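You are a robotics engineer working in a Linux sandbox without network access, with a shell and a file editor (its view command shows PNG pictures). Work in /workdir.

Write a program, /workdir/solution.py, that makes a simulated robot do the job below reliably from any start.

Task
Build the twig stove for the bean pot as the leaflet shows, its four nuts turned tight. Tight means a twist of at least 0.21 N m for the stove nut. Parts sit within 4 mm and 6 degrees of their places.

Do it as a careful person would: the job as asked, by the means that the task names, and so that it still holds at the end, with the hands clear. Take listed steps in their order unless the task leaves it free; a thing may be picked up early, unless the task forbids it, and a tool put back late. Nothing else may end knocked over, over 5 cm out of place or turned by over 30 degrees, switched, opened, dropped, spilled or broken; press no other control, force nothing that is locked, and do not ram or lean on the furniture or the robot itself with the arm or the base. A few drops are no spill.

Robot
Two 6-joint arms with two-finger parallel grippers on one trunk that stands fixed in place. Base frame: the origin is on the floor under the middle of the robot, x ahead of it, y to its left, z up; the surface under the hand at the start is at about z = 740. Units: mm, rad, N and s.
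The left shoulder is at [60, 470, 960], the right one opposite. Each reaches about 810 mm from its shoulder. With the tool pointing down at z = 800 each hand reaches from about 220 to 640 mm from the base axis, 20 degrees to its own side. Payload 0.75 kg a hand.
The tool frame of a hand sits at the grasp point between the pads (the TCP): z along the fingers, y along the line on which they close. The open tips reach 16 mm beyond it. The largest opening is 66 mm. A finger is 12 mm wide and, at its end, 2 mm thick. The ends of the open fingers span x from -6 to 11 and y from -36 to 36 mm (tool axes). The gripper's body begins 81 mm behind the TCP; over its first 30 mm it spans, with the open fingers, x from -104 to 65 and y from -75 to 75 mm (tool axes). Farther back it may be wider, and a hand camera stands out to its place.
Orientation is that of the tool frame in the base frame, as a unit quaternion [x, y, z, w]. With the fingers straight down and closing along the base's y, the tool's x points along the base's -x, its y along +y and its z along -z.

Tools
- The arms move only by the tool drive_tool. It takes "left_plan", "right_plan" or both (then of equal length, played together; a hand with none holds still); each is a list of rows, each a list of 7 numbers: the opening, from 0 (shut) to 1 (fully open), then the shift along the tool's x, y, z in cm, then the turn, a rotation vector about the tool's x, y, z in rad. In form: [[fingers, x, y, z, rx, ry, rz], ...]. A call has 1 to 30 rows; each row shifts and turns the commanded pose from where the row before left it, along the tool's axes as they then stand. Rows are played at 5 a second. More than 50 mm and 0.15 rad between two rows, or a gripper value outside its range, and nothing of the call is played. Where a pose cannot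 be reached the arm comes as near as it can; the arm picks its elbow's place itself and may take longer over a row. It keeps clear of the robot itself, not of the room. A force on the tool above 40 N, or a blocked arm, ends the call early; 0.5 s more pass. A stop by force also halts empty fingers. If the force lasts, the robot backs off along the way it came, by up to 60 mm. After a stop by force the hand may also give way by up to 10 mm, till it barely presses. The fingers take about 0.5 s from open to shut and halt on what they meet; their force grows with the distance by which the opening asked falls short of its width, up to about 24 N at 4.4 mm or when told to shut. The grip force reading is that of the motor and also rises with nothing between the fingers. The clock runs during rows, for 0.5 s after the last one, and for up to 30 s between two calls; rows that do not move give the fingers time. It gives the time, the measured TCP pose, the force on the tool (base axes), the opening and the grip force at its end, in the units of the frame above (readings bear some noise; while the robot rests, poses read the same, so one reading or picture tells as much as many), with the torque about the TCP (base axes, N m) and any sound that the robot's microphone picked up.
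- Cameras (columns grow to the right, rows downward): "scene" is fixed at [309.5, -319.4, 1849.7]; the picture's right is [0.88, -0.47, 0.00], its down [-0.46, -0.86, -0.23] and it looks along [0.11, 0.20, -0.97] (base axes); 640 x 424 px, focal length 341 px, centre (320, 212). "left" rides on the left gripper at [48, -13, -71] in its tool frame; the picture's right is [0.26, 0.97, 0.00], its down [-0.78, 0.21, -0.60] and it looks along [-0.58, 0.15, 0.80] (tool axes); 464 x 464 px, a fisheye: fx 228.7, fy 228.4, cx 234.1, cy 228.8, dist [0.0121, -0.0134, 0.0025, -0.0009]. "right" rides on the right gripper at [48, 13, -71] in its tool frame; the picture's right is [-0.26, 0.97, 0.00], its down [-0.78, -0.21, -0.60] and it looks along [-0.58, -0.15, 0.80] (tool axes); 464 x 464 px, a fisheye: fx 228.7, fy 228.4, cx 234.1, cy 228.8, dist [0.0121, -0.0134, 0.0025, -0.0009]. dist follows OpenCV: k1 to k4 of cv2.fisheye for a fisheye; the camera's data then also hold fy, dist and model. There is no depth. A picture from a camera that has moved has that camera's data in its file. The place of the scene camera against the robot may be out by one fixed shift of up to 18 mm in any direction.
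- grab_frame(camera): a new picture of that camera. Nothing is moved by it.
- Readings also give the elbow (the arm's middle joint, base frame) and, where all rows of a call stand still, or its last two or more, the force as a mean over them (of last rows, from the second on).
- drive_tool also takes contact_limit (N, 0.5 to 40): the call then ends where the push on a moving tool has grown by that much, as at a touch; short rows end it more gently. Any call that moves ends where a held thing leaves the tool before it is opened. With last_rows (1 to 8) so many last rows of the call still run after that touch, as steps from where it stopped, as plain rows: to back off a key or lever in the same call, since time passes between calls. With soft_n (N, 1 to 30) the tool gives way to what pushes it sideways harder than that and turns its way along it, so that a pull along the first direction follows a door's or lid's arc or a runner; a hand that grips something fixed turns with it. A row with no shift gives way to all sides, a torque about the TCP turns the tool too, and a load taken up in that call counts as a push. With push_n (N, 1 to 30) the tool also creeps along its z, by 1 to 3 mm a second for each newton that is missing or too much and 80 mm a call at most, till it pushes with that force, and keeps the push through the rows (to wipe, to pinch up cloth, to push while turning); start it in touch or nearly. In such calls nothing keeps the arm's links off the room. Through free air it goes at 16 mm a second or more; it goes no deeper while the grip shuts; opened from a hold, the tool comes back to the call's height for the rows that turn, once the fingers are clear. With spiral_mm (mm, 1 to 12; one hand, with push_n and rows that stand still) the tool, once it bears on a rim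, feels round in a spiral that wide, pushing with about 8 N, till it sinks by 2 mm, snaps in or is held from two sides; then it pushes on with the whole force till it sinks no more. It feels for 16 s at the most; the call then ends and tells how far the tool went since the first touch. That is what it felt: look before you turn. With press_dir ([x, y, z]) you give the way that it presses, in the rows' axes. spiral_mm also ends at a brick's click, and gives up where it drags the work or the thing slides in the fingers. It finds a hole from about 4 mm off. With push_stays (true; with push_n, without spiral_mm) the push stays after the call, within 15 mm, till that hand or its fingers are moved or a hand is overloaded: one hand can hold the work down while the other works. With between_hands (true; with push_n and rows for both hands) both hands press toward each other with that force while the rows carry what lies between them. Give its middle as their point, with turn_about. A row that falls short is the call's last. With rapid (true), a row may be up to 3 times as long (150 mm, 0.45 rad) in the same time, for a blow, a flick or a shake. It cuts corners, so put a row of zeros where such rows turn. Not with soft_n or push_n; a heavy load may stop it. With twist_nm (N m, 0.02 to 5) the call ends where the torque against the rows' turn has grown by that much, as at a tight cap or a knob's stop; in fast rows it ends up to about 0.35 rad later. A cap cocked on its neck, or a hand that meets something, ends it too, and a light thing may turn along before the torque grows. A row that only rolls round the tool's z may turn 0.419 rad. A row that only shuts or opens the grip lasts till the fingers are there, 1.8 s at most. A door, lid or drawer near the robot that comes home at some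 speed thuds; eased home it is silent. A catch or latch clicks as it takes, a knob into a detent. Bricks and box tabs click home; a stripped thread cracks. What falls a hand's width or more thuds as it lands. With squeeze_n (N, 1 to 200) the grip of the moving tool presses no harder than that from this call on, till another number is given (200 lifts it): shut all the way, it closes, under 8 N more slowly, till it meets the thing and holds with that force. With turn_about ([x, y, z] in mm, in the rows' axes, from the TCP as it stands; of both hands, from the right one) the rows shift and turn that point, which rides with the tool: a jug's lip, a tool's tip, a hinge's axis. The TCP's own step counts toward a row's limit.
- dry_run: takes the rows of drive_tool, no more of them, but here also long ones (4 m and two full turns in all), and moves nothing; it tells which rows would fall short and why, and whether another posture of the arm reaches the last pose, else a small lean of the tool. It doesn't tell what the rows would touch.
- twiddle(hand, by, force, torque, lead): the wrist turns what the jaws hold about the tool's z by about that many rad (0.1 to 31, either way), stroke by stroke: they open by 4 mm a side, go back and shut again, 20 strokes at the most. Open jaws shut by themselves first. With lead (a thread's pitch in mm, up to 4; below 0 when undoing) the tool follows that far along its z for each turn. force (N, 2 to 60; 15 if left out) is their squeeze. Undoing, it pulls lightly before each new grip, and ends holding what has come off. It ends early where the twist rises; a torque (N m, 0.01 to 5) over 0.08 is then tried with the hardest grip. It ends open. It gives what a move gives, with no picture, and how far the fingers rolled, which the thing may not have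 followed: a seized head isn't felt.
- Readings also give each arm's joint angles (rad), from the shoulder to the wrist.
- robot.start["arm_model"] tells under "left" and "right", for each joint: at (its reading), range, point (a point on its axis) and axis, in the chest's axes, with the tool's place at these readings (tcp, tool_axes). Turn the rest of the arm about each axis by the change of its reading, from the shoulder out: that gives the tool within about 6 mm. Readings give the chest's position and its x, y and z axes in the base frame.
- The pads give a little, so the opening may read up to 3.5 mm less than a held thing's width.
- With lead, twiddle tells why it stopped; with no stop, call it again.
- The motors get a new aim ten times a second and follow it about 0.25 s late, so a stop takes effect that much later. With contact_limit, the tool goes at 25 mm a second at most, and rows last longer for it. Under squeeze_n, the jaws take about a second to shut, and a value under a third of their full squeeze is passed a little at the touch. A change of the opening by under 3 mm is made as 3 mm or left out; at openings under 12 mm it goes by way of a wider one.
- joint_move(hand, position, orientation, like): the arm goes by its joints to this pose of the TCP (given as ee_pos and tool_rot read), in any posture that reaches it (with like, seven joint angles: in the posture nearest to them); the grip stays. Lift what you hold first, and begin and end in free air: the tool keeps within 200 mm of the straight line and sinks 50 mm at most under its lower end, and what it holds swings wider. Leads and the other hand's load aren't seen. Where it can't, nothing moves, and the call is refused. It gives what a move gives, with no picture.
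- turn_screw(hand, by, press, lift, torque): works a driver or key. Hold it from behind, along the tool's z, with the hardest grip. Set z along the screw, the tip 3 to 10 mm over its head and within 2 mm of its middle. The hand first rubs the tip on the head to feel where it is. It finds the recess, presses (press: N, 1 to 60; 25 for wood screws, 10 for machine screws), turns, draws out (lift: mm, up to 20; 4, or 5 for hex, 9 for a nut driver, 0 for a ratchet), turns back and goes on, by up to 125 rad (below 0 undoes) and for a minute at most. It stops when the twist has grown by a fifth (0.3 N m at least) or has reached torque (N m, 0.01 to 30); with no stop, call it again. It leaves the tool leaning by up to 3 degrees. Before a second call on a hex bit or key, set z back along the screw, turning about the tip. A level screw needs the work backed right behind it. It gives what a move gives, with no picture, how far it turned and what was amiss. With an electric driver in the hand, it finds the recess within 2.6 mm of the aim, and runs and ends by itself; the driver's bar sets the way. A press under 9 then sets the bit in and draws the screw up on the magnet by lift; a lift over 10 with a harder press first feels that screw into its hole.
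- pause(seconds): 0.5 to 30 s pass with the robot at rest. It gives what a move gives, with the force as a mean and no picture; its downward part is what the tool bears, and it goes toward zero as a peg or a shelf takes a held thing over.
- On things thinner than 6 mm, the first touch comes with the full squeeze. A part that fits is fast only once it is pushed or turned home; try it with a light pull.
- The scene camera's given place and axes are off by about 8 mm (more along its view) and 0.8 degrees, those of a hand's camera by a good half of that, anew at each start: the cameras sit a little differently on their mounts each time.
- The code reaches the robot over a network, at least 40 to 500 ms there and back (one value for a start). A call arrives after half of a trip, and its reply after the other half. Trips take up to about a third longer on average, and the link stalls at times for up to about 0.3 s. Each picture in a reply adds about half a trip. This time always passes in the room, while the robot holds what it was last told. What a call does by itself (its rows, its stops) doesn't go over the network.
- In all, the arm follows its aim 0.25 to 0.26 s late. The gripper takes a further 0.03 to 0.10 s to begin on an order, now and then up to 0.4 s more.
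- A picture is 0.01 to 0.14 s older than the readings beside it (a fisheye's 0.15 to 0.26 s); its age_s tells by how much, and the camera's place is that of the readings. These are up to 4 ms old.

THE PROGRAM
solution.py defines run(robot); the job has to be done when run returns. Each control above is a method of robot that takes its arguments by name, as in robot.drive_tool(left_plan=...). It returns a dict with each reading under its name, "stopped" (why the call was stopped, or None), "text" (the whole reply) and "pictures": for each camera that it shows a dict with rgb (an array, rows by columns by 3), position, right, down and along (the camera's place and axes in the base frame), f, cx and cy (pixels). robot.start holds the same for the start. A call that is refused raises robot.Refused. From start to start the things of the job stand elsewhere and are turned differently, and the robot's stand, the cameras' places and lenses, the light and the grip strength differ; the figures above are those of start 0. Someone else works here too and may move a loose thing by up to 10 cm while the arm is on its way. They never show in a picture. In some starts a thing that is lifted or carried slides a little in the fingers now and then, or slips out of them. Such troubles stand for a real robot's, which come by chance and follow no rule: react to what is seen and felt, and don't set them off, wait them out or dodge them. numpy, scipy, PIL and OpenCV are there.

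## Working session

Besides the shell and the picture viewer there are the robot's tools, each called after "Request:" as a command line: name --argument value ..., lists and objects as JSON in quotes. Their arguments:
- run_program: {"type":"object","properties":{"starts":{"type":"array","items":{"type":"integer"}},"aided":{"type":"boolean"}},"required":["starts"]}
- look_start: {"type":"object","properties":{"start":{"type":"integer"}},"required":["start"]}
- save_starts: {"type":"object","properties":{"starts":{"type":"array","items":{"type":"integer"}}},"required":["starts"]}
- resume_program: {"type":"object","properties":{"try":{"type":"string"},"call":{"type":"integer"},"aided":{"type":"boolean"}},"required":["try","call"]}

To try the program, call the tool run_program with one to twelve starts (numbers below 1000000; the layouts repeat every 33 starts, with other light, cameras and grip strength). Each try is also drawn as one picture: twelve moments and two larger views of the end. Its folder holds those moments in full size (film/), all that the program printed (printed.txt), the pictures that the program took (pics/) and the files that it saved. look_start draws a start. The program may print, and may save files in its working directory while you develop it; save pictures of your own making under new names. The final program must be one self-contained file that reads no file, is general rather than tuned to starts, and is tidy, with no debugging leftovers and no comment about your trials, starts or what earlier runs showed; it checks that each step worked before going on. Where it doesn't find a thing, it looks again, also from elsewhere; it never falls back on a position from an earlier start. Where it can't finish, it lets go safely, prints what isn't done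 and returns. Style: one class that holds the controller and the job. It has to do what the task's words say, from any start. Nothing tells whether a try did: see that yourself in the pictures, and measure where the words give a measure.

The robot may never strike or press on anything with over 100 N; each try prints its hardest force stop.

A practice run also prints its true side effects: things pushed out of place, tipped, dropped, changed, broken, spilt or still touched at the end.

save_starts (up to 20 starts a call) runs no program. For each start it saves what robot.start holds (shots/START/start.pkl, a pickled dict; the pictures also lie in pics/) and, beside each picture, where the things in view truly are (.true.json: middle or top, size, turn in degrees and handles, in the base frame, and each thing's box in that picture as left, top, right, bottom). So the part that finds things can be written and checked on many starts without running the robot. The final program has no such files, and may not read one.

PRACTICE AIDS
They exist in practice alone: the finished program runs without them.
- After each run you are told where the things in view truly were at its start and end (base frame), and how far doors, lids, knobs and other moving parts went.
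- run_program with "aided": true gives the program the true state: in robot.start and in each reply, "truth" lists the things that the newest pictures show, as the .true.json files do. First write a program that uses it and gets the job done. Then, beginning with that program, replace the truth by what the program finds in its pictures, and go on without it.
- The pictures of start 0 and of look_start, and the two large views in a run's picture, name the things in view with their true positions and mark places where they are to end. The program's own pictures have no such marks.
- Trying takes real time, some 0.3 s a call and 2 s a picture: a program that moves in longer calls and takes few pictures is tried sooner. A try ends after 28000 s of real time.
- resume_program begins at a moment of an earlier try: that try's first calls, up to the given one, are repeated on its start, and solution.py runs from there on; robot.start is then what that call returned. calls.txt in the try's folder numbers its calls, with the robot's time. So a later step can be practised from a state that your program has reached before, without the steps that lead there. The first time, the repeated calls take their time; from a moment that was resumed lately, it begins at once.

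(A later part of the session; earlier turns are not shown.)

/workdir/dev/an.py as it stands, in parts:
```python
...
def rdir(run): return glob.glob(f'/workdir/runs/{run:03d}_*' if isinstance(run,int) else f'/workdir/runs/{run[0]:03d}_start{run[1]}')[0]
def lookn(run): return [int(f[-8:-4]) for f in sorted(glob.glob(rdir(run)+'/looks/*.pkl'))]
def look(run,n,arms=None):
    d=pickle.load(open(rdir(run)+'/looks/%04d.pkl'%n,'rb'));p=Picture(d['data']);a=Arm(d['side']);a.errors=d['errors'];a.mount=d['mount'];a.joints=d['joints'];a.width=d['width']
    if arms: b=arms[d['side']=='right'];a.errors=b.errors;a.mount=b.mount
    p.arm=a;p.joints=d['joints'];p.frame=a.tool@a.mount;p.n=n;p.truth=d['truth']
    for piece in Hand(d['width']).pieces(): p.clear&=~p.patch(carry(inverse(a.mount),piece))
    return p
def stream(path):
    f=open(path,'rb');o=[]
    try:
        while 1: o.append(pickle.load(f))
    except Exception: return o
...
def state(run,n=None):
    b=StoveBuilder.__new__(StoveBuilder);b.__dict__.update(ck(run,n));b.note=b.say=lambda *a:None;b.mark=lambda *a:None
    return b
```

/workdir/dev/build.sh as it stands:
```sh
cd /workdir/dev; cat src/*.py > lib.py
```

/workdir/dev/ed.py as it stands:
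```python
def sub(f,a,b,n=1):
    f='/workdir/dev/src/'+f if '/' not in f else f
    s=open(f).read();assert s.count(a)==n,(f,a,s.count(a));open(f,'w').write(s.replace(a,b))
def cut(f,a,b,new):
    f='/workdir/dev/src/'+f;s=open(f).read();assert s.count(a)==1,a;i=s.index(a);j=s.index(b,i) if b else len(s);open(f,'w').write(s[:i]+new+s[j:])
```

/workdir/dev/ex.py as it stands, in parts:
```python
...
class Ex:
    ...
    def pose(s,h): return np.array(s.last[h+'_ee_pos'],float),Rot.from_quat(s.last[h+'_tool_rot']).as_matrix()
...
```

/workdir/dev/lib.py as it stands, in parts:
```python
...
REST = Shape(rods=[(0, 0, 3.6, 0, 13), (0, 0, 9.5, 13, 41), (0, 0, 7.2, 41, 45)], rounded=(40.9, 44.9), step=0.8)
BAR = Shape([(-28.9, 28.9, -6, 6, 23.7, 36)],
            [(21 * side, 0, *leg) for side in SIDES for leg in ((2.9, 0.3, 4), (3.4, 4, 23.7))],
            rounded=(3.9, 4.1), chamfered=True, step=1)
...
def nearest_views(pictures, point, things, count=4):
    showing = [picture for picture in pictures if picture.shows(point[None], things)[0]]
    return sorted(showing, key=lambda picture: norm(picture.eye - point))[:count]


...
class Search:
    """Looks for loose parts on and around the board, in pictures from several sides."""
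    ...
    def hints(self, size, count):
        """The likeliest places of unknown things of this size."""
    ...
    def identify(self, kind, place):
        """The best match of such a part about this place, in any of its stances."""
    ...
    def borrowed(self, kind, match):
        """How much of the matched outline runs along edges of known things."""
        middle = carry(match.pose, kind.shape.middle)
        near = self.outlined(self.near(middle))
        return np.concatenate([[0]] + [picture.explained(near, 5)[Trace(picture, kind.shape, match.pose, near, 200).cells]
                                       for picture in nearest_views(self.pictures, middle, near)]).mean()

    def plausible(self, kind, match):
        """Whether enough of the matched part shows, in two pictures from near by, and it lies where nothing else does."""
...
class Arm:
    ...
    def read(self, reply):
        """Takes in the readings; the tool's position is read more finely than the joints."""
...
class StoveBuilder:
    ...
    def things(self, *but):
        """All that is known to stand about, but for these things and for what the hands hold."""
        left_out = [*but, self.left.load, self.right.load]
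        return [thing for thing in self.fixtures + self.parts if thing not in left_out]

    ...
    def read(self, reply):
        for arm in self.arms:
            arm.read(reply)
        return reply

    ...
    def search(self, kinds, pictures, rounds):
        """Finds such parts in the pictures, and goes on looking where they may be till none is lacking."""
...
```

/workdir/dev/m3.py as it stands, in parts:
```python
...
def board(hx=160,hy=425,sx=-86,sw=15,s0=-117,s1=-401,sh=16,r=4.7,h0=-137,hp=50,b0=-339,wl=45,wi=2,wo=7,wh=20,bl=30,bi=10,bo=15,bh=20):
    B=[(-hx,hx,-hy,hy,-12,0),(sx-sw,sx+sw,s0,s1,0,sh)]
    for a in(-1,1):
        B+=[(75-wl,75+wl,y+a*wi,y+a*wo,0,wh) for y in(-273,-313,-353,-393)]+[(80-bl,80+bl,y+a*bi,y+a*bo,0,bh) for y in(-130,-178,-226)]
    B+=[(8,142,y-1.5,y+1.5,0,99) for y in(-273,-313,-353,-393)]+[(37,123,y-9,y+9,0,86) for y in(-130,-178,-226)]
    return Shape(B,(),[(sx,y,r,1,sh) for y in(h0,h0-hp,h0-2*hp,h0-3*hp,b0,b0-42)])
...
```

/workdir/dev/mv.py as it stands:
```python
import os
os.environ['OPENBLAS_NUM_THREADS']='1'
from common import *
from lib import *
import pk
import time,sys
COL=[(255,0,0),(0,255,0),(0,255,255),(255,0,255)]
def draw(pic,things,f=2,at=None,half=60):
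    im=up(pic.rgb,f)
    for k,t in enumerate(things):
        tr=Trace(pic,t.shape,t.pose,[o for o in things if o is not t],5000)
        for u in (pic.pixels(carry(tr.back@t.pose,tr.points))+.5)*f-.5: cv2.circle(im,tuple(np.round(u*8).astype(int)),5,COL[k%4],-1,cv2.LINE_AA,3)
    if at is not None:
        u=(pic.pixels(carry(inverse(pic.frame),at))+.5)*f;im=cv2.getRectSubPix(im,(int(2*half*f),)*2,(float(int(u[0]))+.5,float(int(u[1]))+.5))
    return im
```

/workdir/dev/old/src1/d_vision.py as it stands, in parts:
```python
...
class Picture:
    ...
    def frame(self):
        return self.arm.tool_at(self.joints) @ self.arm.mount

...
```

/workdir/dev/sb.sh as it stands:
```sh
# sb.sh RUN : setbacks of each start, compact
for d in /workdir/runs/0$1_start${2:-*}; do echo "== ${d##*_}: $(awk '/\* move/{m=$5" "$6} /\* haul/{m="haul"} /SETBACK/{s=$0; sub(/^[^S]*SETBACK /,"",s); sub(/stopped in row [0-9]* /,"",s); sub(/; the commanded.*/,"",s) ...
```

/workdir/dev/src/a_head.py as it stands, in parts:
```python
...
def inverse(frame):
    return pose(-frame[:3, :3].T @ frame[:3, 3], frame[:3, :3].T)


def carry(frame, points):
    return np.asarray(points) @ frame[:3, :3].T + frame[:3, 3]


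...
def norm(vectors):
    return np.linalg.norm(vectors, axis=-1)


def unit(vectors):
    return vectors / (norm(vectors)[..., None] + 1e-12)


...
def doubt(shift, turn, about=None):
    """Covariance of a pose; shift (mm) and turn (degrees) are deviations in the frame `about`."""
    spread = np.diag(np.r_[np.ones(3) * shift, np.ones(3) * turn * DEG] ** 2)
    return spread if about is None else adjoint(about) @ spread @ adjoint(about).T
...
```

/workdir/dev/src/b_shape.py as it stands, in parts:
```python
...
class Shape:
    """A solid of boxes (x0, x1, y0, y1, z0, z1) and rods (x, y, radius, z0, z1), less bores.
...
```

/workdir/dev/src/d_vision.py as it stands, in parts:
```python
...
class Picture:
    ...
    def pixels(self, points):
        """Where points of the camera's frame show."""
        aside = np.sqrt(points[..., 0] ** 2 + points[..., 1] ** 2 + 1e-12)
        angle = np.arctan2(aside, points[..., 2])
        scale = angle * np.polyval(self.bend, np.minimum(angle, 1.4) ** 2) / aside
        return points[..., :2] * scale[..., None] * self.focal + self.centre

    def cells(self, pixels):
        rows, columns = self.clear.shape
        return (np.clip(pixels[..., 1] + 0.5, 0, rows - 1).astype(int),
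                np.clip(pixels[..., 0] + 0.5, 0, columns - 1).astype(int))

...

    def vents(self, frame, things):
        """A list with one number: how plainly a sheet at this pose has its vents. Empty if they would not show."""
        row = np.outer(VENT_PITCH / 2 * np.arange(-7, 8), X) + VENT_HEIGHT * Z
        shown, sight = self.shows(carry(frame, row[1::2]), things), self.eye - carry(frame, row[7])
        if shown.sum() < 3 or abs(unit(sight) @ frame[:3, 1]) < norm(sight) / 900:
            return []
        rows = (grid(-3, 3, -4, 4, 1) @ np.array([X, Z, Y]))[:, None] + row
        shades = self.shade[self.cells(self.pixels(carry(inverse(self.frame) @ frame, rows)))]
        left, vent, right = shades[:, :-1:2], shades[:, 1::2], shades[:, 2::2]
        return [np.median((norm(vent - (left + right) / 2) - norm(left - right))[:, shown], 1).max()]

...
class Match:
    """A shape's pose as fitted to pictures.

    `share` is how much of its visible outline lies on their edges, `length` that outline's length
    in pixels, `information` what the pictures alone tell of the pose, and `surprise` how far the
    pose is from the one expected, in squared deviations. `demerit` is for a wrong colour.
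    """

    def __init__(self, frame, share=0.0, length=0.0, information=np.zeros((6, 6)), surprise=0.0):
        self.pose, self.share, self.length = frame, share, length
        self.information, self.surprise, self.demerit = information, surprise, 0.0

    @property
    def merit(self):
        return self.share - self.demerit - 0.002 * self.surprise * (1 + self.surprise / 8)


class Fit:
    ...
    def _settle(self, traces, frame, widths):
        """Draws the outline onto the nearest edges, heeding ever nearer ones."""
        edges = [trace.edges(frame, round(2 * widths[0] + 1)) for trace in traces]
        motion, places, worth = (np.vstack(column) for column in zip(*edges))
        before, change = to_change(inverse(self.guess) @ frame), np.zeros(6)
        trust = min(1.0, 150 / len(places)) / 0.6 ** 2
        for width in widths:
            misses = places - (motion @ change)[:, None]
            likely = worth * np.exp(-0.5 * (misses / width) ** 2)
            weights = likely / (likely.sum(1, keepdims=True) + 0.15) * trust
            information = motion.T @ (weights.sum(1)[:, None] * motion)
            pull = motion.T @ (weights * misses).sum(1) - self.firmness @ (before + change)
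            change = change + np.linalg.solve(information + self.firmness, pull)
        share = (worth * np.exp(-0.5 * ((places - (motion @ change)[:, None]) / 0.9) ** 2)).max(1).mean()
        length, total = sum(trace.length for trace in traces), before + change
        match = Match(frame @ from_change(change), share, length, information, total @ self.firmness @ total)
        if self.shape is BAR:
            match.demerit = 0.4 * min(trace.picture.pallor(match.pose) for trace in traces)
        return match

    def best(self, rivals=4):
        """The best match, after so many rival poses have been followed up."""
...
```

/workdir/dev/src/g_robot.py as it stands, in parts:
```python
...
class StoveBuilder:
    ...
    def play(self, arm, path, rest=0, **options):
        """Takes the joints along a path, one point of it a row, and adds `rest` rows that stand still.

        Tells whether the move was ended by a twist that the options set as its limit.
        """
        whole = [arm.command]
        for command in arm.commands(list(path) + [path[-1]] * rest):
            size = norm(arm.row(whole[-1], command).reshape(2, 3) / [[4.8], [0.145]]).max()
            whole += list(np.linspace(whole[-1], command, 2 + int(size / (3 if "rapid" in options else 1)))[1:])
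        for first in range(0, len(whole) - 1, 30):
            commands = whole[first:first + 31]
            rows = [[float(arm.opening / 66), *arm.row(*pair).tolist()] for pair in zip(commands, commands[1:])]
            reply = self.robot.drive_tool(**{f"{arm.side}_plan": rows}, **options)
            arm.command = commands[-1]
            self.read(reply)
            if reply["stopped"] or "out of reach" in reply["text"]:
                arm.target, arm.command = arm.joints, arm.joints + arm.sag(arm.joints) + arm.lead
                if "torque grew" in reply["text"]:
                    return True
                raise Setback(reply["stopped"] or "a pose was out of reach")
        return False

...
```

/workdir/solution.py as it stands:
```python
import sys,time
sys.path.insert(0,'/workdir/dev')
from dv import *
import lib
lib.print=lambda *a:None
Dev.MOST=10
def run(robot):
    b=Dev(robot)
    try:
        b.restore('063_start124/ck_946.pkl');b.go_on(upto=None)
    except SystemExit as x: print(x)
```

View /workdir/view/a.png

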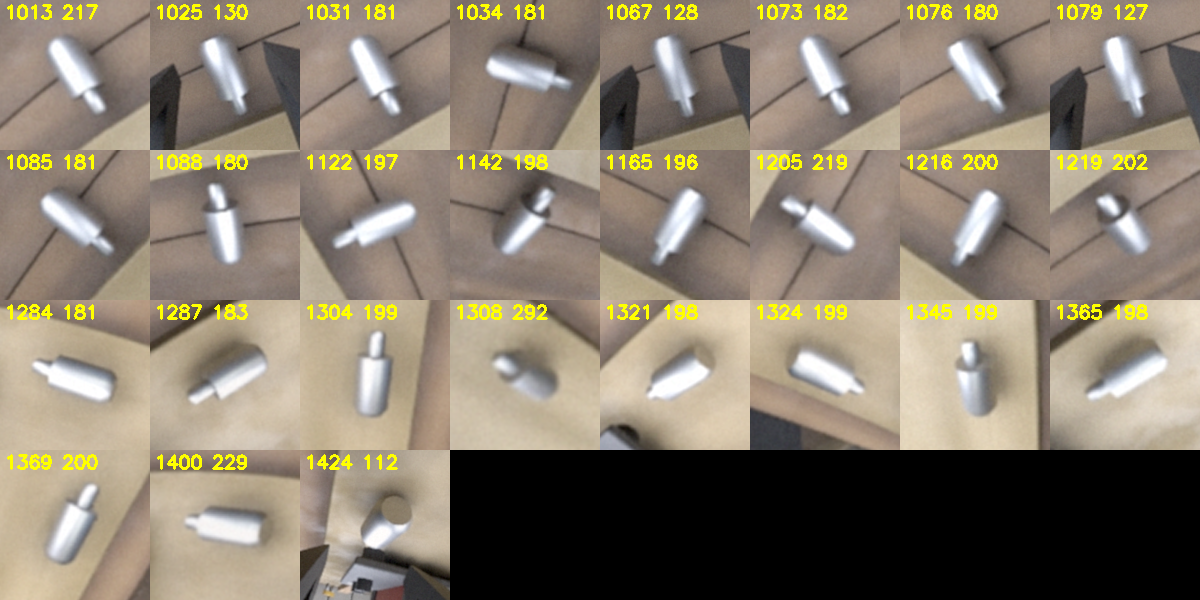

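```bash
cd /workdir/dev; cat > q56.py <<'E'
from an import *
import re
from multiprocessing import Pool
def rest(r,p,top=45,cap=7.2): return Shape(rods=[(0,0,p,0,13),(0,0,r,13,41),(0,0,cap,41,top)],rounded=(40.9,top-.1),step=0.8)
V=[rest(9.5,3.6),rest(9,3.4),rest(8.5,3.2),rest(8,3.2,cap=6.5),rest(7.3,3,cap=6)]
def one(a):
    r,n,k=a
    p=look(r,n);ms=[x for x in stream(rdir(r)+'/marks.pkl') if x[0]==n and len(x[1].rods)==3 and x[1].rods[1,2]==9.5]
    if not ms: return None
    g=p.frame@max(ms,key=lambda m:m[3])[2]
    return r,n,k,abs(g[2,2])>.7,[Fit([p],s,g,doubt(1.2,2,pose(REST.middle))).best().share for s in V]
if __name__=='__main__':
    L=[]
    for d in sorted(glob.glob('/workdir/runs/0[56]*_start*')):
        r=tuple(map(int,d.split('/')[-1].split('_start')))
        try: t=open(d+'/log.txt').read()
        except Exception: continue
        L+=[(r,int(m[1]),m[2]) for m in re.finditer(r'\[(\d+) \d+\] (again|\* seated) pot rest',t)]
    with Pool(2) as P: R=[x for x in P.map(one,L) if x]
    for k in('again','* seated'):
        for up in(0,1):
            S=np.array([x[4] for x in R if x[2]==k and x[3]==up])
            if len(S): print(k,'upright' if up else 'lying',len(S),'mean',S.mean(0),'p10',np.percentile(S,10,0),'min',S.min(0))
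    for x in R:
        if x[4][0]<.55: print(x[:4],np.round(x[4],2))
E
timeout 560 python q56.py; grep -h -o "out of reach, approached.*rad)" ../runs/0[56]*/log.txt | cut -c48-170
```

```text
again lying 26 mean [0.58 0.55 0.55 0.54 0.51] p10 [0.42 0.42 0.45 0.45 0.43] min [0.33 0.32 0.31 0.37 0.34]
again upright 170 mean [0.76 0.72 0.66 0.64 0.52] p10 [0.65 0.61 0.55 0.5  0.4 ] min [0.52 0.48 0.46 0.4  0.31]
* seated upright 114 mean [0.75 0.74 0.69 0.64 0.48] p10 [0.64 0.62 0.57 0.52 0.4 ] min [0.51 0.47 0.42 0.41 0.33]
((50, 35), 1128, 'again', np.False_) [0.52 0.5  0.58 0.56 0.57]
((50, 44), 40, 'again', np.False_) [0.46 0.42 0.31 0.37 0.35]
((50, 44), 55, 'again', np.False_) [0.54 0.54 0.46 0.41 0.34]
((50, 44), 71, 'again', np.False_) [0.33 0.32 0.35 0.44 0.47]
((50, 44), 819, '* seated', np.True_) [0.54 0.49 0.42 0.41 0.39]
((53, 90), 76, 'again', np.True_) [0.55 0.55 0.51 0.43 0.34]
((53, 94), 1046, 'again', np.True_) [0.54 0.54 0.54 0.4  0.44]
((53, 94), 1124, '* seated', np.True_) [0.51 0.47 0.44 0.44 0.51]
((55, 110), 944, 'again', np.False_) [0.55 0.6  0.63 0.55 0.55]
((55, 110), 962, 'again', np.False_) [0.51 0.52 0.59 0.63 0.53]
((58, 109), 78, 'again', np.True_) [0.52 0.48 0.46 0.44 0.31]
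((58, 112), 73, 'again', np.True_) [0.55 0.53 0.49 0.48 0.32]
((63, 102), 849, 'again', np.False_) [0.53 0.52 0.57 0.51 0.47]
((63, 127), 1059, '* seated', np.True_) [0.54 0.53 0.49 0.46 0.4 ]
((64, 115), 1025, 'again', np.False_) [0.36 0.37 0.44 0.46 0.43]
((64, 115), 1067, 'again', np.False_) [0.44 0.43 0.49 0.46 0.45]
((64, 115), 1079, 'again', np.False_) [0.4  0.45 0.46 0.5  0.5 ]
 row 3 (row 3: the arm would meet the robot's body; short by 4.0 mm and 0.0 rad)
 row 3 (row 3: the arm would meet the robot's body; short by 3.0 mm and 0.0 rad)
 row 3 (row 3: the arm would meet the robot's body; short by 5.0 mm and 0.0 rad)
 row 3 (row 3: the arm would meet the robot's body; short by 4.0 mm and 0.0 rad)
 row 3 (row 3: the arm would meet the robot's body; short by 5.0 mm and 0.0 rad)
 row 21 (row 21: the arm would meet the robot's body; short by 8.0 mm and 0.0 rad)
 row 1 (row 1: the arm can't take that pose from this posture; short by 0.0 mm and 0.052 rad)
 row 3 (row 3: the arm would meet the robot's body; short by 4.0 mm and 0.0 rad)
 row 1 (row 1: the arm can't take that pose from this posture; short by 0.0 mm and 0.052 rad)
 row 1 (row 1: the arm can't take that pose from this posture; short by 0.0 mm and 0.07 rad)
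 row 1 (row 1: the arm can't take that pose from this posture; short by 0.0 mm and 0.052 rad)
```

```bash
cd /workdir/dev; cat > q57.py <<'E'
from an import *
r=(64,115);b=state(r,1272)
part=b.in_work;b.parts.remove(part)
for a in b.arms: a.load=None
def steady(n):
    p=look(r,n,b.arms);ms=[x for x in stream(rdir(r)+'/marks.pkl') if x[0]==n]
    T=p.frame@max(ms,key=lambda m:m[3])[2];p.frame=b.board.pose@inverse(T)@p.frame;return p
for lo,hi,P in((1284,1287,(299,90,761)),(1284,1324,(299,90,761)),(1284,1390,(299,90,761)),(1031,1034,(616,-244,750)),(1085,1188,(616,-244,750))):
    pics=[steady(n) for n in lookn(r) if lo<=n<=hi]
    s=Search(pics,b.board,b.things());m=s.identify(RESTS,np.array(P,float));mid=carry(m.pose,REST.middle)
    near=nearest_views(pics,mid,s.known)
    print(lo,hi,round(m.share,2),int(m.length),mid,m.pose[:3,2],'plaus',s.plausible(RESTS,m),'borrowed',round(s.borrowed(RESTS,m),2),'each',[round(Fit([p],REST,m.pose,doubt(1.2,1,pose(REST.middle))).best().share,2) for p in near])
E
python q57.py
```

```text
1284 1287 0.45 350 [299.17  89.95 760.57] [ 0.03  1.   -0.01] plaus True borrowed 0.0 each [np.float64(0.44), np.float64(0.43)]
1284 1324 0.44 652 [298.71  89.73 761.22] [0.02 1.   0.  ] plaus True borrowed 0.0 each [np.float64(0.44), np.float64(0.44), np.float64(0.6), np.float64(0.51)]
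1284 1390 0.43 660 [298.72  88.74 761.47] [ 0.03  1.   -0.02] plaus True borrowed 0.0 each [np.float64(0.46), np.float64(0.44), np.float64(0.6), np.float64(0.46)]
1031 1034 0.42 376 [ 614.87 -245.84  752.29] [ 0.98 -0.18 -0.03] plaus True borrowed 0.01 each [np.float64(0.51), np.float64(0.41)]
1085 1188 0.45 688 [ 615.72 -244.52  749.25] [ 0.99 -0.15 -0.  ] plaus True borrowed 0.0 each [np.float64(0.47), np.float64(0.48), np.float64(0.52), np.float64(0.41)]
```

```bash
cd /workdir/dev; cat > q58.py <<'E'
from an import *
import re
from multiprocessing import Pool
def gleam(p,f):
    core=carry(f,np.outer(range(16,40,3),Z));side=unit(np.cross(f[:3,2],p.eye-core[4]))
    sh=p.shade[p.cells(p.pixels(carry(inverse(p.frame),core+np.array([-15,15,-2,2])[:,None,None]*side)))]
    cold=sh[...,2]-sh[...,0];blue=sh[...,2]
    return np.median(cold[2:].mean(0)-cold[:2].max(0)),np.median(blue[2:].mean(0)-blue[:2].max(0))
def one(r):
    d=rdir(r);t=open(d+'/log.txt').read();out=[]
    for m in re.finditer(r'\[(\d+) \d+\] again pot rest',t):
        n=int(m[1]);p=look(r,n);ms=[x for x in stream(d+'/marks.pkl') if x[0]==n];b=max(ms,key=lambda m:m[3]);g=p.frame@b[2]
        if abs(g[2,2])<.7: out.append(('again',r,n,b[3],*gleam(p,g)))
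    m=re.search(r'\[(\d+) \d+\] CHECKPOINT searched',t)
    if m and r[0]>=58:
        c=state(r,int(m[1]));pics=[look(r,n,c.arms) for n in lookn(r) if n<=int(m[1])]
        rests=[p for p in c.parts if p.kind is RESTS];s=Search(pics,c.board,c.things(*rests))
        for place in s.hints(4,16):
            x=s.identify(RESTS,place);mid=carry(x.pose,REST.middle)
            if x.share>.36 and abs(x.pose[2,2])<.7 and s.plausible(RESTS,x):
                true=any(norm(p.middle-mid)<15 for p in rests)
                out.append(('true' if true else 'false',r,mid.round(),x.share,*np.median([gleam(p,x.pose) for p in nearest_views(pics,mid,s.known)],0)))
    return out
if __name__=='__main__':
    L=[tuple(map(int,d.split('/')[-1].split('_start'))) for d in sorted(glob.glob('/workdir/runs/0[56]*_start*')) if os.path.exists(d+'/log.txt')]
    with Pool(2) as P: R=sum(P.map(one,L,1),[])
    for k in('again','true','false'): print(k,' '.join('%.2f/%.2f/%.2f'%x[3:] for x in R if x[0]==k))
E
timeout 570 python q58.py
```

```text
again 0.54/0.15/0.45 0.53/0.12/0.42 0.56/0.11/0.19 0.39/-0.00/-0.10 0.52/-0.00/-0.12 0.37/-0.05/0.09 0.69/0.18/0.37 0.63/0.28/0.49 0.60/0.25/0.39 0.74/0.26/0.43 0.75/0.18/0.79 0.56/0.18/0.47 0.53/0.18/0.30 0.61/0.23/0.32 0.61/0.22/0.57 0.64/0.39/0.17 0.81/0.25/0.44 0.69/0.15/0.62 0.53/0.26/0.60 0.56/0.22/0.55 0.61/0.30/0.63 0.34/0.24/0.63 0.44/0.24/0.53 0.41/0.22/0.46 0.59/0.17/0.72 0.72/0.18/0.22
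true 0.78/0.17/0.49 0.72/0.18/0.52 0.79/0.17/0.48 0.73/0.17/0.48 0.67/0.18/0.51 0.53/0.17/0.69 0.54/0.17/0.69 0.50/0.23/0.50 0.50/0.23/0.50 0.50/0.23/0.50
false 0.44/-0.07/-0.18 0.44/-0.11/-0.70 0.40/-0.08/-0.62 0.39/-0.06/-0.72 0.39/-0.09/-0.61 0.41/-0.10/-0.45 0.41/-0.12/-0.52 0.44/0.21/0.57 0.48/0.21/0.65 0.42/-0.08/-0.09 0.44/-0.09/-0.44 0.45/-0.13/-0.34 0.56/-0.02/-0.30 0.39/-0.07/-0.67 0.40/-0.08/-0.38
```

```bash
cd /workdir/dev; cat > /tmp/e.py <<'E'
from ed import sub, cut
sub('d_vision.py','''    def vents(self''','''    def gleam(self, frame):
        """From 0 to 1, how much bluer a pot rest at this pose would show than the wood on either side of it."""
        core = carry(frame, np.outer(range(16, 40, 3), Z))
        lines = core + np.array([-15, 15, 0])[:, None, None] * unit(np.cross(frame[:3, 2], self.eye - core[4]))
        left, right, middle = self.shade[self.cells(self.pixels(carry(inverse(self.frame), lines)))] @ (-1, 0, 1)
        return np.clip(np.median(middle - np.maximum(left, right)) / 0.12, 0, 1)

    def vents(self''')
sub('d_vision.py','''        if self.shape is BAR:
''','''        if self.shape is REST and abs(match.pose[2, 2]) < 0.5:
            match.share += 0.12 * np.median([trace.picture.gleam(match.pose) for trace in traces])
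        if self.shape is BAR:
''')
sub('d_vision.py','''    pose is from the one expected, in squared deviations. `demerit` is for a wrong colour.
''','''    pose is from the one expected, in squared deviations. `demerit` is for a wrong colour. The edges
    of a lying pot rest are faint, as it mirrors the ground, so its gleam adds to its share.
''')
sub('g_robot.py','''            if reply["stopped"] or "out of reach" in reply["text"]:''','''            if reply["stopped"] or "out of reach" in reply["text"] and len(rows) > 1:''')
E
python - < /tmp/e.py; sh build.sh; python q57.py; sed -n 1,12p q18.py | cut -c1-160; cat mk.sh; cat stub_full.py
```

```text
1284 1287 0.57 350 [299.17  89.95 760.57] [ 0.03  1.   -0.01] plaus True borrowed 0.0 each [np.float64(0.56), np.float64(0.55)]
1284 1324 0.56 652 [298.71  89.73 761.22] [0.02 1.   0.  ] plaus True borrowed 0.0 each [np.float64(0.56), np.float64(0.56), np.float64(0.72), np.float64(0.63)]
1284 1390 0.55 660 [298.72  88.74 761.47] [ 0.03  1.   -0.02] plaus True borrowed 0.0 each [np.float64(0.58), np.float64(0.56), np.float64(0.72), np.float64(0.58)]
1031 1034 0.54 376 [ 614.87 -245.84  752.29] [ 0.98 -0.18 -0.03] plaus True borrowed 0.01 each [np.float64(0.63), np.float64(0.53)]
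1085 1188 0.57 688 [ 615.72 -244.52  749.25] [ 0.99 -0.15 -0.  ] plaus True borrowed 0.0 each [np.float64(0.59), np.float64(0.6), np.float64(0.64), np.float64(0.53)]
from an import *
from multiprocessing import Pool
def load(r):
    b,_=survey(r,0);b.parts=pickle.load(open('/tmp/parts%d.pkl'%r[1],'rb'))
    for p in b.parts: p.kind=next(k for k in STEPS if k.name==p.kind.name);p.shape=p.kind.shape;p.fitted=False
    b.in_work=None
    return b
def one(r):
    b=load(r);t0=time.time();o=['%d'%r[1]]
    def move(part,places):
        c,a,t,w,_=b.first_move(part,places);L='Y' if part.kind is BARS else part.kind.name.split()[1][0].upper()
        if np.isinf(c): o.append('%s!!(%.0f)'%(L,b.taking(part)[0].min()));raise Setback()
cd /workdir/dev; cat src/*.py | grep -v '#DEV$' | cat -s > /tmp/sol.py
python - <<'P'
import re
s=open('/tmp/sol.py').read()
s=re.sub(r'\n+(?=(class |def |# -----))',r'\n\n\n',s)
s=re.sub(r'(\n# -----[^\n]*)\n+',r'\1\n\n',s)
s=re.sub(r'(\n    [^\n]*)\n\n(?=[A-Z])',lambda m:m.group(1)+('\n\n\n' if not m.group(1).rstrip().endswith(('SIDES]',)) or 'return' in m.group(1) else '\n\n'),s)
s=re.sub(r'\n+(    # ---- )',r'\n\n\1',s)
open('/workdir/solution.py','w').write(s)
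P
python -m py_compile /workdir/solution.py && wc /workdir/solution.py && awk 'length>120' /workdir/solution.py | wc -l; grep -n "self.note\|self.say\|self.mark(\|checkpoint\|show(" /workdir/solution.py
import sys,time
sys.path.insert(0,'/workdir/dev')
from dv import *
import lib
lib.print=lambda *a:None
Dev.MOST=20
def run(robot):
    try: Dev(robot).build()
    except SystemExit as x: print(x)
```

```bash
cd /workdir/dev; cp stub_full.py ../solution.py; rm -rf old/src_066; cp -r src old/src_066; ls /tmp/parts* 2>/dev/null | wc -l; df -h /workdir | tail -1
```

```text
33
/dev/vda        252G  9.8G   72G  12% /
```

Request:
run_program --starts '[132,137,149,151,152,155,158,161,163,164]'

```text
start 132: the program ran to its end; ended at 1643 s after 906 calls; force stops 0; side effects: none; picture: runs/066_start132/film.png
truly, at the start (base frame, mm): stove base middle [469.0, -58.0, 821.0], turned -90.0 degrees; ash pan middle [527.0, 107.0, 763.0], turned -90.0 degrees; fire grate middle [402.0, 107.0, 766.0], turned -90.0 degrees; fire brick middle [512.0, -188.0, 795.0], turned 0.0 degrees; fire brick middle [512.0, -236.0, 795.0], turned 0.0 degrees; fire brick middle [512.0, -284.0, 795.0], turned 0.0 degrees; stove wall middle [507.0, -451.0, 801.0], turned 0.0 degrees; stove wall middle [507.0, -411.0, 801.0], turned 0.0 degrees; stove wall middle [507.0, -371.0, 801.0], turned 0.0 degrees; stove front middle [507.0, -331.0, 801.0], turned 0.0 degrees; stove top middle [492.0, 270.0, 771.0], turned -90.0 degrees; pot rest middle [308.0, -140.0, 774.0], turned -18.0 degrees; pot rest middle [397.0, -416.0, 774.0], turned 148.0 degrees; pot rest middle [273.0, -126.0, 774.0], turned 99.0 degrees; pot rest middle [405.0, -288.0, 774.0], turned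 136.0 degrees; twig bar middle [545.0, -511.0, 758.0], turned -151.0 degrees
truly, at the end (base frame, mm): stove base middle [420.0, -41.0, 821.0], turned -91.0 degrees; ash pan middle [444.0, -42.0, 783.0], turned -91.0 degrees; fire grate middle [444.0, -41.0, 801.0], turned -91.0 degrees; fire brick middle [502.0, -43.0, 815.0], turned 89.0 degrees; fire brick middle [445.0, 18.0, 815.0], turned -1.0 degrees; fire brick middle [443.0, -100.0, 815.0], turned 179.0 degrees; stove wall middle [444.0, 34.0, 821.0], turned 179.0 degrees; stove wall middle [442.0, -117.0, 821.0], turned 179.0 degrees; stove front middle [369.0, -41.0, 821.0], turned -91.0 degrees; stove top middle [443.0, -42.0, 881.0], turned -90.0 degrees; pot rest middle [504.0, -42.0, 884.0], turned 35.0 degrees; pot rest middle [444.0, 19.0, 884.0], turned -52.0 degrees; pot rest middle [382.0, -43.0, 884.0], turned -48.0 degrees; pot rest middle [443.0, -103.0, 884.0], turned 98.0 degrees; twig bar middle [330.0, -40.0, 790.0], turned -91.0 degrees; stove nut middle [370.0, 35.0, 882.0], turned -77.0 degrees

start 137: the program ran to its end; ended at 1968 s after 902 calls; force stops 0; side effects: none; picture: runs/066_start137/film.png
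truly, at the start (base frame, mm): stove base middle [464.0, -58.0, 821.0], turned -92.0 degrees; ash pan middle [531.0, 93.0, 763.0], turned 79.0 degrees; fire grate middle [403.0, 110.0, 766.0], turned -92.0 degrees; fire brick middle [502.0, -189.0, 795.0], turned -2.0 degrees; fire brick middle [501.0, -237.0, 795.0], turned -2.0 degrees; fire brick middle [499.0, -285.0, 795.0], turned -2.0 degrees; stove wall middle [488.0, -452.0, 801.0], turned -2.0 degrees; stove wall middle [489.0, -412.0, 801.0], turned -2.0 degrees; stove wall middle [491.0, -372.0, 801.0], turned -2.0 degrees; stove front middle [492.0, -332.0, 801.0], turned -2.0 degrees; stove top middle [499.0, 269.0, 771.0], turned -92.0 degrees; pot rest middle [282.0, -423.0, 774.0], turned 138.0 degrees; pot rest middle [266.0, -111.0, 774.0], turned 75.0 degrees; pot rest middle [356.0, -408.0, 774.0], turned 98.0 degrees; pot rest middle [589.0, -311.0, 762.0], turned -111.0 degrees; twig bar middle [404.0, -237.0, 770.0], turned 102.0 degrees
truly, at the end (base frame, mm): stove base middle [407.0, -56.0, 821.0], turned -87.0 degrees; ash pan middle [432.0, -55.0, 783.0], turned 93.0 degrees; fire grate middle [432.0, -56.0, 801.0], turned -87.0 degrees; fire brick middle [490.0, -50.0, 815.0], turned 93.0 degrees; fire brick middle [433.0, -113.0, 815.0], turned -177.0 degrees; stove wall middle [435.0, -129.0, 821.0], turned -177.0 degrees; stove wall middle [426.0, 20.0, 821.0], turned -177.0 degrees; stove front middle [357.0, -59.0, 821.0], turned -87.0 degrees; stove top middle [432.0, -56.0, 881.0], turned -86.0 degrees; pot rest middle [493.0, -53.0, 884.0], turned -20.0 degrees; pot rest middle [429.0, 5.0, 884.0], turned 39.0 degrees; pot rest middle [435.0, -117.0, 884.0], turned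 15.0 degrees; pot rest middle [371.0, -60.0, 884.0], turned -19.0 degrees; twig bar middle [318.0, -61.0, 790.0], turned 93.0 degrees; stove nut middle [510.0, -125.0, 882.0], turned 95.0 degrees; stove nut middle [501.0, 25.0, 882.0], turned 15.0 degrees

start 149: the program ran to its end; ended at 2084 s after 1136 calls; force stops 0; side effects: none; picture: runs/066_start149/film.png
truly, at the start (base frame, mm): stove base middle [517.0, -20.0, 821.0], turned -90.0 degrees; ash pan middle [575.0, 145.0, 763.0], turned -90.0 degrees; fire grate middle [450.0, 144.0, 766.0], turned -90.0 degrees; fire brick middle [561.0, -150.0, 795.0], turned 0.0 degrees; fire brick middle [561.0, -198.0, 795.0], turned 0.0 degrees; fire brick middle [561.0, -246.0, 795.0], turned 0.0 degrees; stove wall middle [557.0, -413.0, 801.0], turned 0.0 degrees; stove wall middle [557.0, -373.0, 801.0], turned 0.0 degrees; stove wall middle [557.0, -333.0, 801.0], turned 0.0 degrees; stove front middle [557.0, -293.0, 801.0], turned 0.0 degrees; stove top middle [539.0, 308.0, 771.0], turned -90.0 degrees; pot rest middle [340.0, -77.0, 774.0], turned -116.0 degrees; pot rest middle [342.0, -419.0, 774.0], turned -105.0 degrees; pot rest middle [436.0, -334.0, 774.0], turned 119.0 degrees; pot rest middle [672.0, -228.0, 750.0], turned -87.0 degrees; twig bar middle [316.0, -231.0, 764.0], turned -126.0 degrees
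truly, at the end (base frame, mm): stove base middle [429.0, -2.0, 821.0], turned -88.0 degrees; ash pan middle [454.0, -2.0, 783.0], turned -88.0 degrees; fire grate middle [453.0, -2.0, 801.0], turned 92.0 degrees; fire brick middle [512.0, 2.0, 815.0], turned 92.0 degrees; fire brick middle [454.0, -60.0, 815.0], turned 2.0 degrees; stove wall middle [455.0, -75.0, 821.0], turned -178.0 degrees; stove front middle [377.0, -4.0, 821.0], turned 92.0 degrees; stove top middle [452.0, -2.0, 881.0], turned -88.0 degrees; pot rest middle [513.0, 1.0, 884.0], turned -25.0 degrees; pot rest middle [391.0, -4.0, 884.0], turned 171.0 degrees; pot rest middle [455.0, -62.0, 884.0], turned 172.0 degrees; pot rest middle [450.0, 59.0, 884.0], turned -19.0 degrees; twig bar middle [339.0, -5.0, 790.0], turned -88.0 degrees; stove nut middle [525.0, 77.0, 882.0], turned -27.0 degrees; stove nut middle [530.0, -73.0, 882.0], turned -122.0 degrees; stove nut middle [375.0, 72.0, 882.0], turned -20.0 degrees

start 151: the program ran to its end; ended at 3444 s after 1410 calls; force stops 0; side effects: none; picture: runs/066_start151/film.png
truly, at the start (base frame, mm): stove base middle [419.0, -67.0, 821.0], turned -90.0 degrees; ash pan middle [478.0, 98.0, 763.0], turned -90.0 degrees; fire grate middle [353.0, 98.0, 766.0], turned -90.0 degrees; fire brick middle [462.0, -197.0, 795.0], turned 0.0 degrees; fire brick middle [462.0, -245.0, 795.0], turned 0.0 degrees; fire brick middle [462.0, -293.0, 795.0], turned 0.0 degrees; stove wall middle [457.0, -460.0, 801.0], turned 0.0 degrees; stove wall middle [457.0, -420.0, 801.0], turned 0.0 degrees; stove wall middle [457.0, -380.0, 801.0], turned 0.0 degrees; stove front middle [457.0, -340.0, 801.0], turned 0.0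 degrees; stove top middle [443.0, 261.0, 771.0], turned -90.0 degrees; pot rest middle [246.0, -388.0, 774.0], turned -173.0 degrees; pot rest middle [209.0, -213.0, 762.0], turned -48.0 degrees; pot rest middle [225.0, -291.0, 774.0], turned -63.0 degrees; pot rest middle [271.0, -173.0, 774.0], turned 8.0 degrees; twig bar middle [246.0, -458.0, 770.0], turned 21.0 degrees
truly, at the end (base frame, mm): stove base middle [412.0, -70.0, 821.0], turned -87.0 degrees; ash pan middle [436.0, -68.0, 783.0], turned -85.0 degrees; fire grate middle [435.0, -68.0, 801.0], turned -85.0 degrees; fire brick middle [493.0, -65.0, 815.0], turned 93.0 degrees; fire brick middle [433.0, -10.0, 815.0], turned 2.0 degrees; fire brick middle [438.0, -127.0, 815.0], turned 3.0 degrees; stove wall middle [510.0, -65.0, 821.0], turned -87.0 degrees; stove wall middle [440.0, -143.0, 821.0], turned -177.0 degrees; stove front middle [361.0, -72.0, 821.0], turned 93.0 degrees; stove top middle [436.0, -67.0, 881.0], turned 93.0 degrees; pot rest middle [246.0, -389.0, 774.0], turned -173.0 degrees; pot rest middle [209.0, -213.0, 762.0], turned -48.0 degrees; pot rest middle [226.0, -292.0, 774.0], turned -63.0 degrees; pot rest middle [272.0, -173.0, 774.0], turned 8.0 degrees; twig bar middle [246.0, -459.0, 770.0], turned 21.0 degrees; stove nut middle [514.0, -139.0, 882.0], turned 179.0 degrees

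start 152: the program ran to its end; ended at 1852 s after 976 calls; force stops 0; side effects: none; picture: runs/066_start152/film.png
truly, at the start (base frame, mm): stove base middle [519.0, -8.0, 821.0], turned -90.0 degrees; ash pan middle [577.0, 157.0, 763.0], turned -90.0 degrees; fire grate middle [452.0, 157.0, 766.0], turned -90.0 degrees; fire brick middle [562.0, -138.0, 795.0], turned 0.0 degrees; fire brick middle [562.0, -186.0, 795.0], turned 0.0 degrees; fire brick middle [562.0, -234.0, 795.0], turned 0.0 degrees; stove wall middle [557.0, -401.0, 801.0], turned 0.0 degrees; stove wall middle [557.0, -361.0, 801.0], turned 0.0 degrees; stove wall middle [557.0, -321.0, 801.0], turned 0.0 degrees; stove front middle [557.0, -281.0, 801.0], turned 0.0 degrees; stove top middle [542.0, 320.0, 771.0], turned -90.0 degrees; pot rest middle [326.0, -192.0, 774.0], turned 70.0 degrees; pot rest middle [565.0, -459.0, 762.0], turned -93.0 degrees; pot rest middle [316.0, -266.0, 762.0], turned 40.0 degrees; pot rest middle [380.0, -2.0, 774.0], turned -161.0 degrees; twig bar middle [459.0, -269.0, 770.0], turned 65.0 degrees
truly, at the end (base frame, mm): stove base middle [435.0, 9.0, 821.0], turned -88.0 degrees; ash pan middle [460.0, 9.0, 783.0], turned -88.0 degrees; fire grate middle [458.0, 10.0, 801.0], turned 92.0 degrees; fire brick middle [517.0, 10.0, 815.0], turned 92.0 degrees; fire brick middle [461.0, -50.0, 815.0], turned 0.0 degrees; stove wall middle [460.0, -66.0, 821.0], turned -178.0 degrees; stove wall middle [456.0, 85.0, 821.0], turned 2.0 degrees; stove wall middle [533.0, 12.0, 821.0], turned 92.0 degrees; stove front middle [383.0, 6.0, 821.0], turned 92.0 degrees; stove top middle [458.0, 9.0, 881.0], turned -88.0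 degrees; pot rest middle [455.0, 69.0, 884.0], turned 28.0 degrees; pot rest middle [460.0, -52.0, 884.0], turned -167.0 degrees; pot rest middle [397.0, 6.0, 884.0], turned -88.0 degrees; pot rest middle [518.0, 10.0, 884.0], turned 14.0 degrees; twig bar middle [346.0, 5.0, 790.0], turned 92.0 degrees; stove nut middle [382.0, 82.0, 882.0], turned -15.0 degrees

start 155: the program ran to its end; ended at 2017 s after 1170 calls; force stops 0; side effects: none; picture: runs/066_start155/film.png
truly, at the start (base frame, mm): stove base middle [519.0, -58.0, 821.0], turned -90.0 degrees; ash pan middle [577.0, 107.0, 763.0], turned -90.0 degrees; fire grate middle [452.0, 107.0, 766.0], turned -90.0 degrees; fire brick middle [562.0, -188.0, 795.0], turned 0.0 degrees; fire brick middle [562.0, -236.0, 795.0], turned 0.0 degrees; fire brick middle [562.0, -284.0, 795.0], turned 0.0 degrees; stove wall middle [557.0, -451.0, 801.0], turned 0.0 degrees; stove wall middle [557.0, -411.0, 801.0], turned 0.0 degrees; stove wall middle [557.0, -371.0, 801.0], turned 0.0 degrees; stove front middle [557.0, -331.0, 801.0], turned 0.0 degrees; stove top middle [542.0, 270.0, 771.0], turned -90.0 degrees; pot rest middle [451.0, -236.0, 774.0], turned 63.0 degrees; pot rest middle [356.0, -80.0, 774.0], turned -135.0 degrees; pot rest middle [350.0, -14.0, 774.0], turned 110.0 degrees; pot rest middle [429.0, -283.0, 774.0], turned -4.0 degrees; twig bar middle [342.0, -401.0, 770.0], turned 42.0 degrees
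truly, at the end (base frame, mm): stove base middle [435.0, -45.0, 821.0], turned -89.0 degrees; ash pan middle [457.0, -44.0, 783.0], turned -89.0 degrees; fire grate middle [457.0, -43.0, 801.0], turned -89.0 degrees; fire brick middle [516.0, -44.0, 815.0], turned 91.0 degrees; fire brick middle [459.0, -103.0, 815.0], turned 1.0 degrees; stove wall middle [456.0, 31.0, 821.0], turned 1.0 degrees; stove wall middle [459.0, -120.0, 821.0], turned -179.0 degrees; stove front middle [384.0, -47.0, 821.0], turned -89.0 degrees; stove top middle [459.0, -46.0, 881.0], turned -179.0 degrees; pot rest middle [460.0, -107.0, 884.0], turned -133.0 degrees; pot rest middle [457.0, 15.0, 884.0], turned 122.0 degrees; pot rest middle [398.0, -48.0, 884.0], turned -161.0 degrees; pot rest middle [519.0, -45.0, 884.0], turned 68.0 degrees; twig bar middle [345.0, -47.0, 790.0], turned 92.0 degrees; stove nut middle [531.0, 33.0, 882.0], turned -164.0 degrees; stove nut middle [382.0, 29.0, 882.0], turned -172.0 degrees

start 158: the program ran to its end; ended at 4302 s after 2250 calls; force stops 0; side effects: stove rest0 on the floor; picture: runs/066_start158/film.png
truly, at the start (base frame, mm): stove base middle [469.0, -8.0, 821.0], turned -90.0 degrees; ash pan middle [543.0, 155.0, 763.0], turned -23.0 degrees; fire grate middle [402.0, 157.0, 766.0], turned -90.0 degrees; fire brick middle [512.0, -138.0, 795.0], turned 0.0 degrees; fire brick middle [512.0, -186.0, 795.0], turned 0.0 degrees; fire brick middle [512.0, -234.0, 795.0], turned 0.0 degrees; stove wall middle [507.0, -401.0, 801.0], turned 0.0 degrees; stove wall middle [507.0, -361.0, 801.0], turned 0.0 degrees; stove wall middle [507.0, -321.0, 801.0], turned 0.0 degrees; stove front middle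 [507.0, -281.0, 801.0], turned 0.0 degrees; stove top middle [492.0, 320.0, 771.0], turned -90.0 degrees; pot rest middle [277.0, -241.0, 774.0], turned 178.0 degrees; pot rest middle [403.0, -224.0, 774.0], turned 51.0 degrees; pot rest middle [329.0, -108.0, 774.0], turned 19.0 degrees; pot rest middle [319.0, -440.0, 762.0], turned -106.0 degrees; twig bar middle [307.0, -188.0, 770.0], turned -54.0 degrees
truly, at the end (base frame, mm): stove base middle [422.0, 4.0, 821.0], turned -89.0 degrees; ash pan middle [447.0, 4.0, 783.0], turned 1.0 degrees; fire grate middle [445.0, 5.0, 801.0], turned 91.0 degrees; fire brick middle [504.0, 5.0, 815.0], turned 91.0 degrees; fire brick middle [446.0, -56.0, 815.0], turned 1.0 degrees; fire brick middle [445.0, 62.0, 815.0], turned 1.0 degrees; stove wall middle [447.0, -72.0, 821.0], turned -179.0 degrees; stove wall middle [444.0, 80.0, 821.0], turned 1.0 degrees; stove front middle [370.0, 2.0, 821.0], turned 91.0 degrees; stove top middle [445.0, 4.0, 881.0], turned -179.0 degrees; pot rest middle [384.0, 3.0, 884.0], turned -165.0 degrees; pot rest middle [444.0, 65.0, 884.0], turned -85.0 degrees; pot rest middle [446.0, -57.0, 884.0], turned 57.0 degrees; twig bar middle [307.0, -188.0, 770.0], turned -54.0 degrees; stove nut middle [520.0, 80.0, 882.0], turned -34.0 degrees; stove nut middle [370.0, 78.0, 882.0], turned -150.0 degrees

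start 161: the program ran to its end; ended at 2343 s after 1214 calls; force stops 2, the hardest at 50 N; side effects: none; picture: runs/066_start161/film.png
truly, at the start (base frame, mm): stove base middle [519.0, -13.0, 821.0], turned -90.0 degrees; ash pan middle [578.0, 152.0, 763.0], turned -90.0 degrees; fire grate middle [400.0, 162.0, 766.0], turned -165.0 degrees; fire brick middle [562.0, -143.0, 795.0], turned 0.0 degrees; fire brick middle [562.0, -191.0, 795.0], turned 0.0 degrees; fire brick middle [562.0, -239.0, 795.0], turned 0.0 degrees; stove wall middle [556.0, -406.0, 801.0], turned 0.0 degrees; stove wall middle [556.0, -366.0, 801.0], turned 0.0 degrees; stove wall middle [556.0, -326.0, 801.0], turned 0.0 degrees; stove front middle [556.0, -286.0, 801.0], turned 0.0 degrees; stove top middle [544.0, 315.0, 771.0], turned -90.0 degrees; pot rest middle [430.0, -164.0, 774.0], turned 171.0 degrees; pot rest middle [336.0, -204.0, 774.0], turned 129.0 degrees; pot rest middle [330.0, -334.0, 774.0], turned -91.0 degrees; pot rest middle [670.0, -247.0, 750.0], turned 103.0 degrees; twig bar middle [322.0, -401.0, 764.0], turned -142.0 degrees
truly, at the end (base frame, mm): stove base middle [433.0, 5.0, 821.0], turned -89.0 degrees; ash pan middle [457.0, 6.0, 783.0], turned -89.0 degrees; fire grate middle [457.0, 5.0, 801.0], turned -89.0 degrees; fire brick middle [515.0, 7.0, 815.0], turned 91.0 degrees; fire brick middle [459.0, -52.0, 815.0], turned 1.0 degrees; fire brick middle [454.0, 65.0, 815.0], turned -180.0 degrees; stove wall middle [457.0, -69.0, 821.0], turned -179.0 degrees; stove front middle [381.0, 3.0, 821.0], turned 91.0 degrees; stove top middle [456.0, 5.0, 881.0], turned -88.0 degrees; pot rest middle [395.0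, 3.0, 884.0], turned 113.0 degrees; pot rest middle [516.0, 8.0, 884.0], turned 80.0 degrees; pot rest middle [457.0, -56.0, 884.0], turned -103.0 degrees; pot rest middle [454.0, 66.0, 884.0], turned 139.0 degrees; twig bar middle [343.0, 3.0, 790.0], turned -89.0 degrees; stove nut middle [380.0, 79.0, 882.0], turned 178.0 degrees; stove nut middle [383.0, -71.0, 882.0], turned 130.0 degrees

start 163: the program ran to its end; ended at 1741 s after 950 calls; force stops 0; side effects: none; picture: runs/066_start163/film.png
truly, at the start (base frame, mm): stove base middle [513.0, -49.0, 821.0], turned -92.0 degrees; ash pan middle [578.0, 113.0, 763.0], turned -92.0 degrees; fire grate middle [453.0, 118.0, 766.0], turned -92.0 degrees; fire brick middle [552.0, -181.0, 795.0], turned -2.0 degrees; fire brick middle [550.0, -229.0, 795.0], turned -2.0 degrees; fire brick middle [548.0, -277.0, 795.0], turned -2.0 degrees; stove wall middle [536.0, -444.0, 801.0], turned -2.0 degrees; stove wall middle [538.0, -404.0, 801.0], turned -2.0 degrees; stove wall middle [539.0, -364.0, 801.0], turned -2.0 degrees; stove front middle [541.0, -324.0, 801.0], turned -2.0 degrees; stove top middle [550.0, 277.0, 771.0], turned -92.0 degrees; pot rest middle [632.0, -398.0, 762.0], turned -41.0 degrees; pot rest middle [424.0, -468.0, 774.0], turned -71.0 degrees; pot rest middle [310.0, -447.0, 774.0], turned 85.0 degrees; pot rest middle [327.0, -278.0, 774.0], turned -85.0 degrees; twig bar middle [331.0, -391.0, 770.0], turned 99.0 degrees
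truly, at the end (base frame, mm): stove base middle [434.0, -41.0, 821.0], turned -87.0 degrees; ash pan middle [458.0, -41.0, 783.0], turned -87.0 degrees; fire grate middle [457.0, -41.0, 801.0], turned -87.0 degrees; fire brick middle [460.0, -100.0, 815.0], turned -177.0 degrees; fire brick middle [455.0, 19.0, 815.0], turned 3.0 degrees; fire brick middle [516.0, -37.0, 815.0], turned 93.0 degrees; stove wall middle [532.0, -37.0, 821.0], turned -87.0 degrees; stove wall middle [454.0, 34.0, 821.0], turned -177.0 degrees; stove wall middle [460.0, -116.0, 821.0], turned -177.0 degrees; stove front middle [382.0, -45.0, 821.0], turned -87.0 degrees; stove top middle [457.0, -41.0, 881.0], turned -87.0 degrees; pot rest middle [518.0, -38.0, 884.0], turned -40.0 degrees; pot rest middle [460.0, -102.0, 884.0], turned -176.0 degrees; pot rest middle [454.0, 19.0, 884.0], turned 63.0 degrees; pot rest middle [396.0, -45.0, 884.0], turned 79.0 degrees; twig bar middle [344.0, -46.0, 790.0], turned -87.0 degrees

start 164: the program ran to its end; ended at 1743 s after 936 calls; force stops 0; side effects: none; picture: runs/066_start164/film.png
truly, at the start (base frame, mm): stove base middle [416.0, -6.0, 821.0], turned -92.0 degrees; ash pan middle [480.0, 157.0, 763.0], turned -92.0 degrees; fire grate middle [355.0, 161.0, 766.0], turned -92.0 degrees; fire brick middle [455.0, -138.0, 795.0], turned -2.0 degrees; fire brick middle [453.0, -186.0, 795.0], turned -2.0 degrees; fire brick middle [451.0, -234.0, 795.0], turned -2.0 degrees; stove wall middle [441.0, -400.0, 801.0], turned -2.0 degrees; stove wall middle [442.0, -360.0, 801.0], turned -2.0 degrees; stove wall middle [443.0, -320.0, 801.0], turned -2.0 degrees; stove front middle [445.0,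 -280.0, 801.0], turned -2.0 degrees; stove top middle [450.0, 321.0, 771.0], turned -92.0 degrees; pot rest middle [257.0, -437.0, 762.0], turned 121.0 degrees; pot rest middle [250.0, -140.0, 774.0], turned 143.0 degrees; pot rest middle [318.0, -161.0, 774.0], turned -70.0 degrees; pot rest middle [315.0, -361.0, 774.0], turned 138.0 degrees; twig bar middle [230.0, -233.0, 770.0], turned -81.0 degrees
truly, at the end (base frame, mm): stove base middle [415.0, -6.0, 821.0], turned -92.0 degrees; ash pan middle [438.0, -6.0, 783.0], turned 178.0 degrees; fire grate middle [439.0, -6.0, 801.0], turned -92.0 degrees; fire brick middle [498.0, -9.0, 815.0], turned 88.0 degrees; fire brick middle [437.0, -66.0, 815.0], turned 178.0 degrees; stove wall middle [436.0, -82.0, 821.0], turned 178.0 degrees; stove front middle [364.0, -4.0, 821.0], turned -92.0 degrees; stove top middle [438.0, -8.0, 881.0], turned -2.0 degrees; pot rest middle [376.0, -7.0, 884.0], turned -79.0 degrees; pot rest middle [440.0, 54.0, 884.0], turned 164.0 degrees; pot rest middle [436.0, -69.0, 884.0], turned 17.0 degrees; pot rest middle [499.0, -9.0, 884.0], turned -169.0 degrees; twig bar middle [326.0, -3.0, 790.0], turned 88.0 degrees; stove nut middle [367.0, 71.0, 882.0], turned 21.0 degrees; stove nut middle [517.0, 66.0, 882.0], turned -122.0 degrees; stove nut middle [361.0, -79.0, 882.0], turned 86.0 degrees
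```

```bash
cd /workdir/dev; sh sb.sh 066 2>&1 | cut -c1-900
```

```text
awk: fatal: cannot open file `/workdir/runs/0066_start*/log.txt' for reading: No such file or directory
grep: /workdir/runs/0066_start*/log.txt: No such file or directory
== start*:  fitted /19
```

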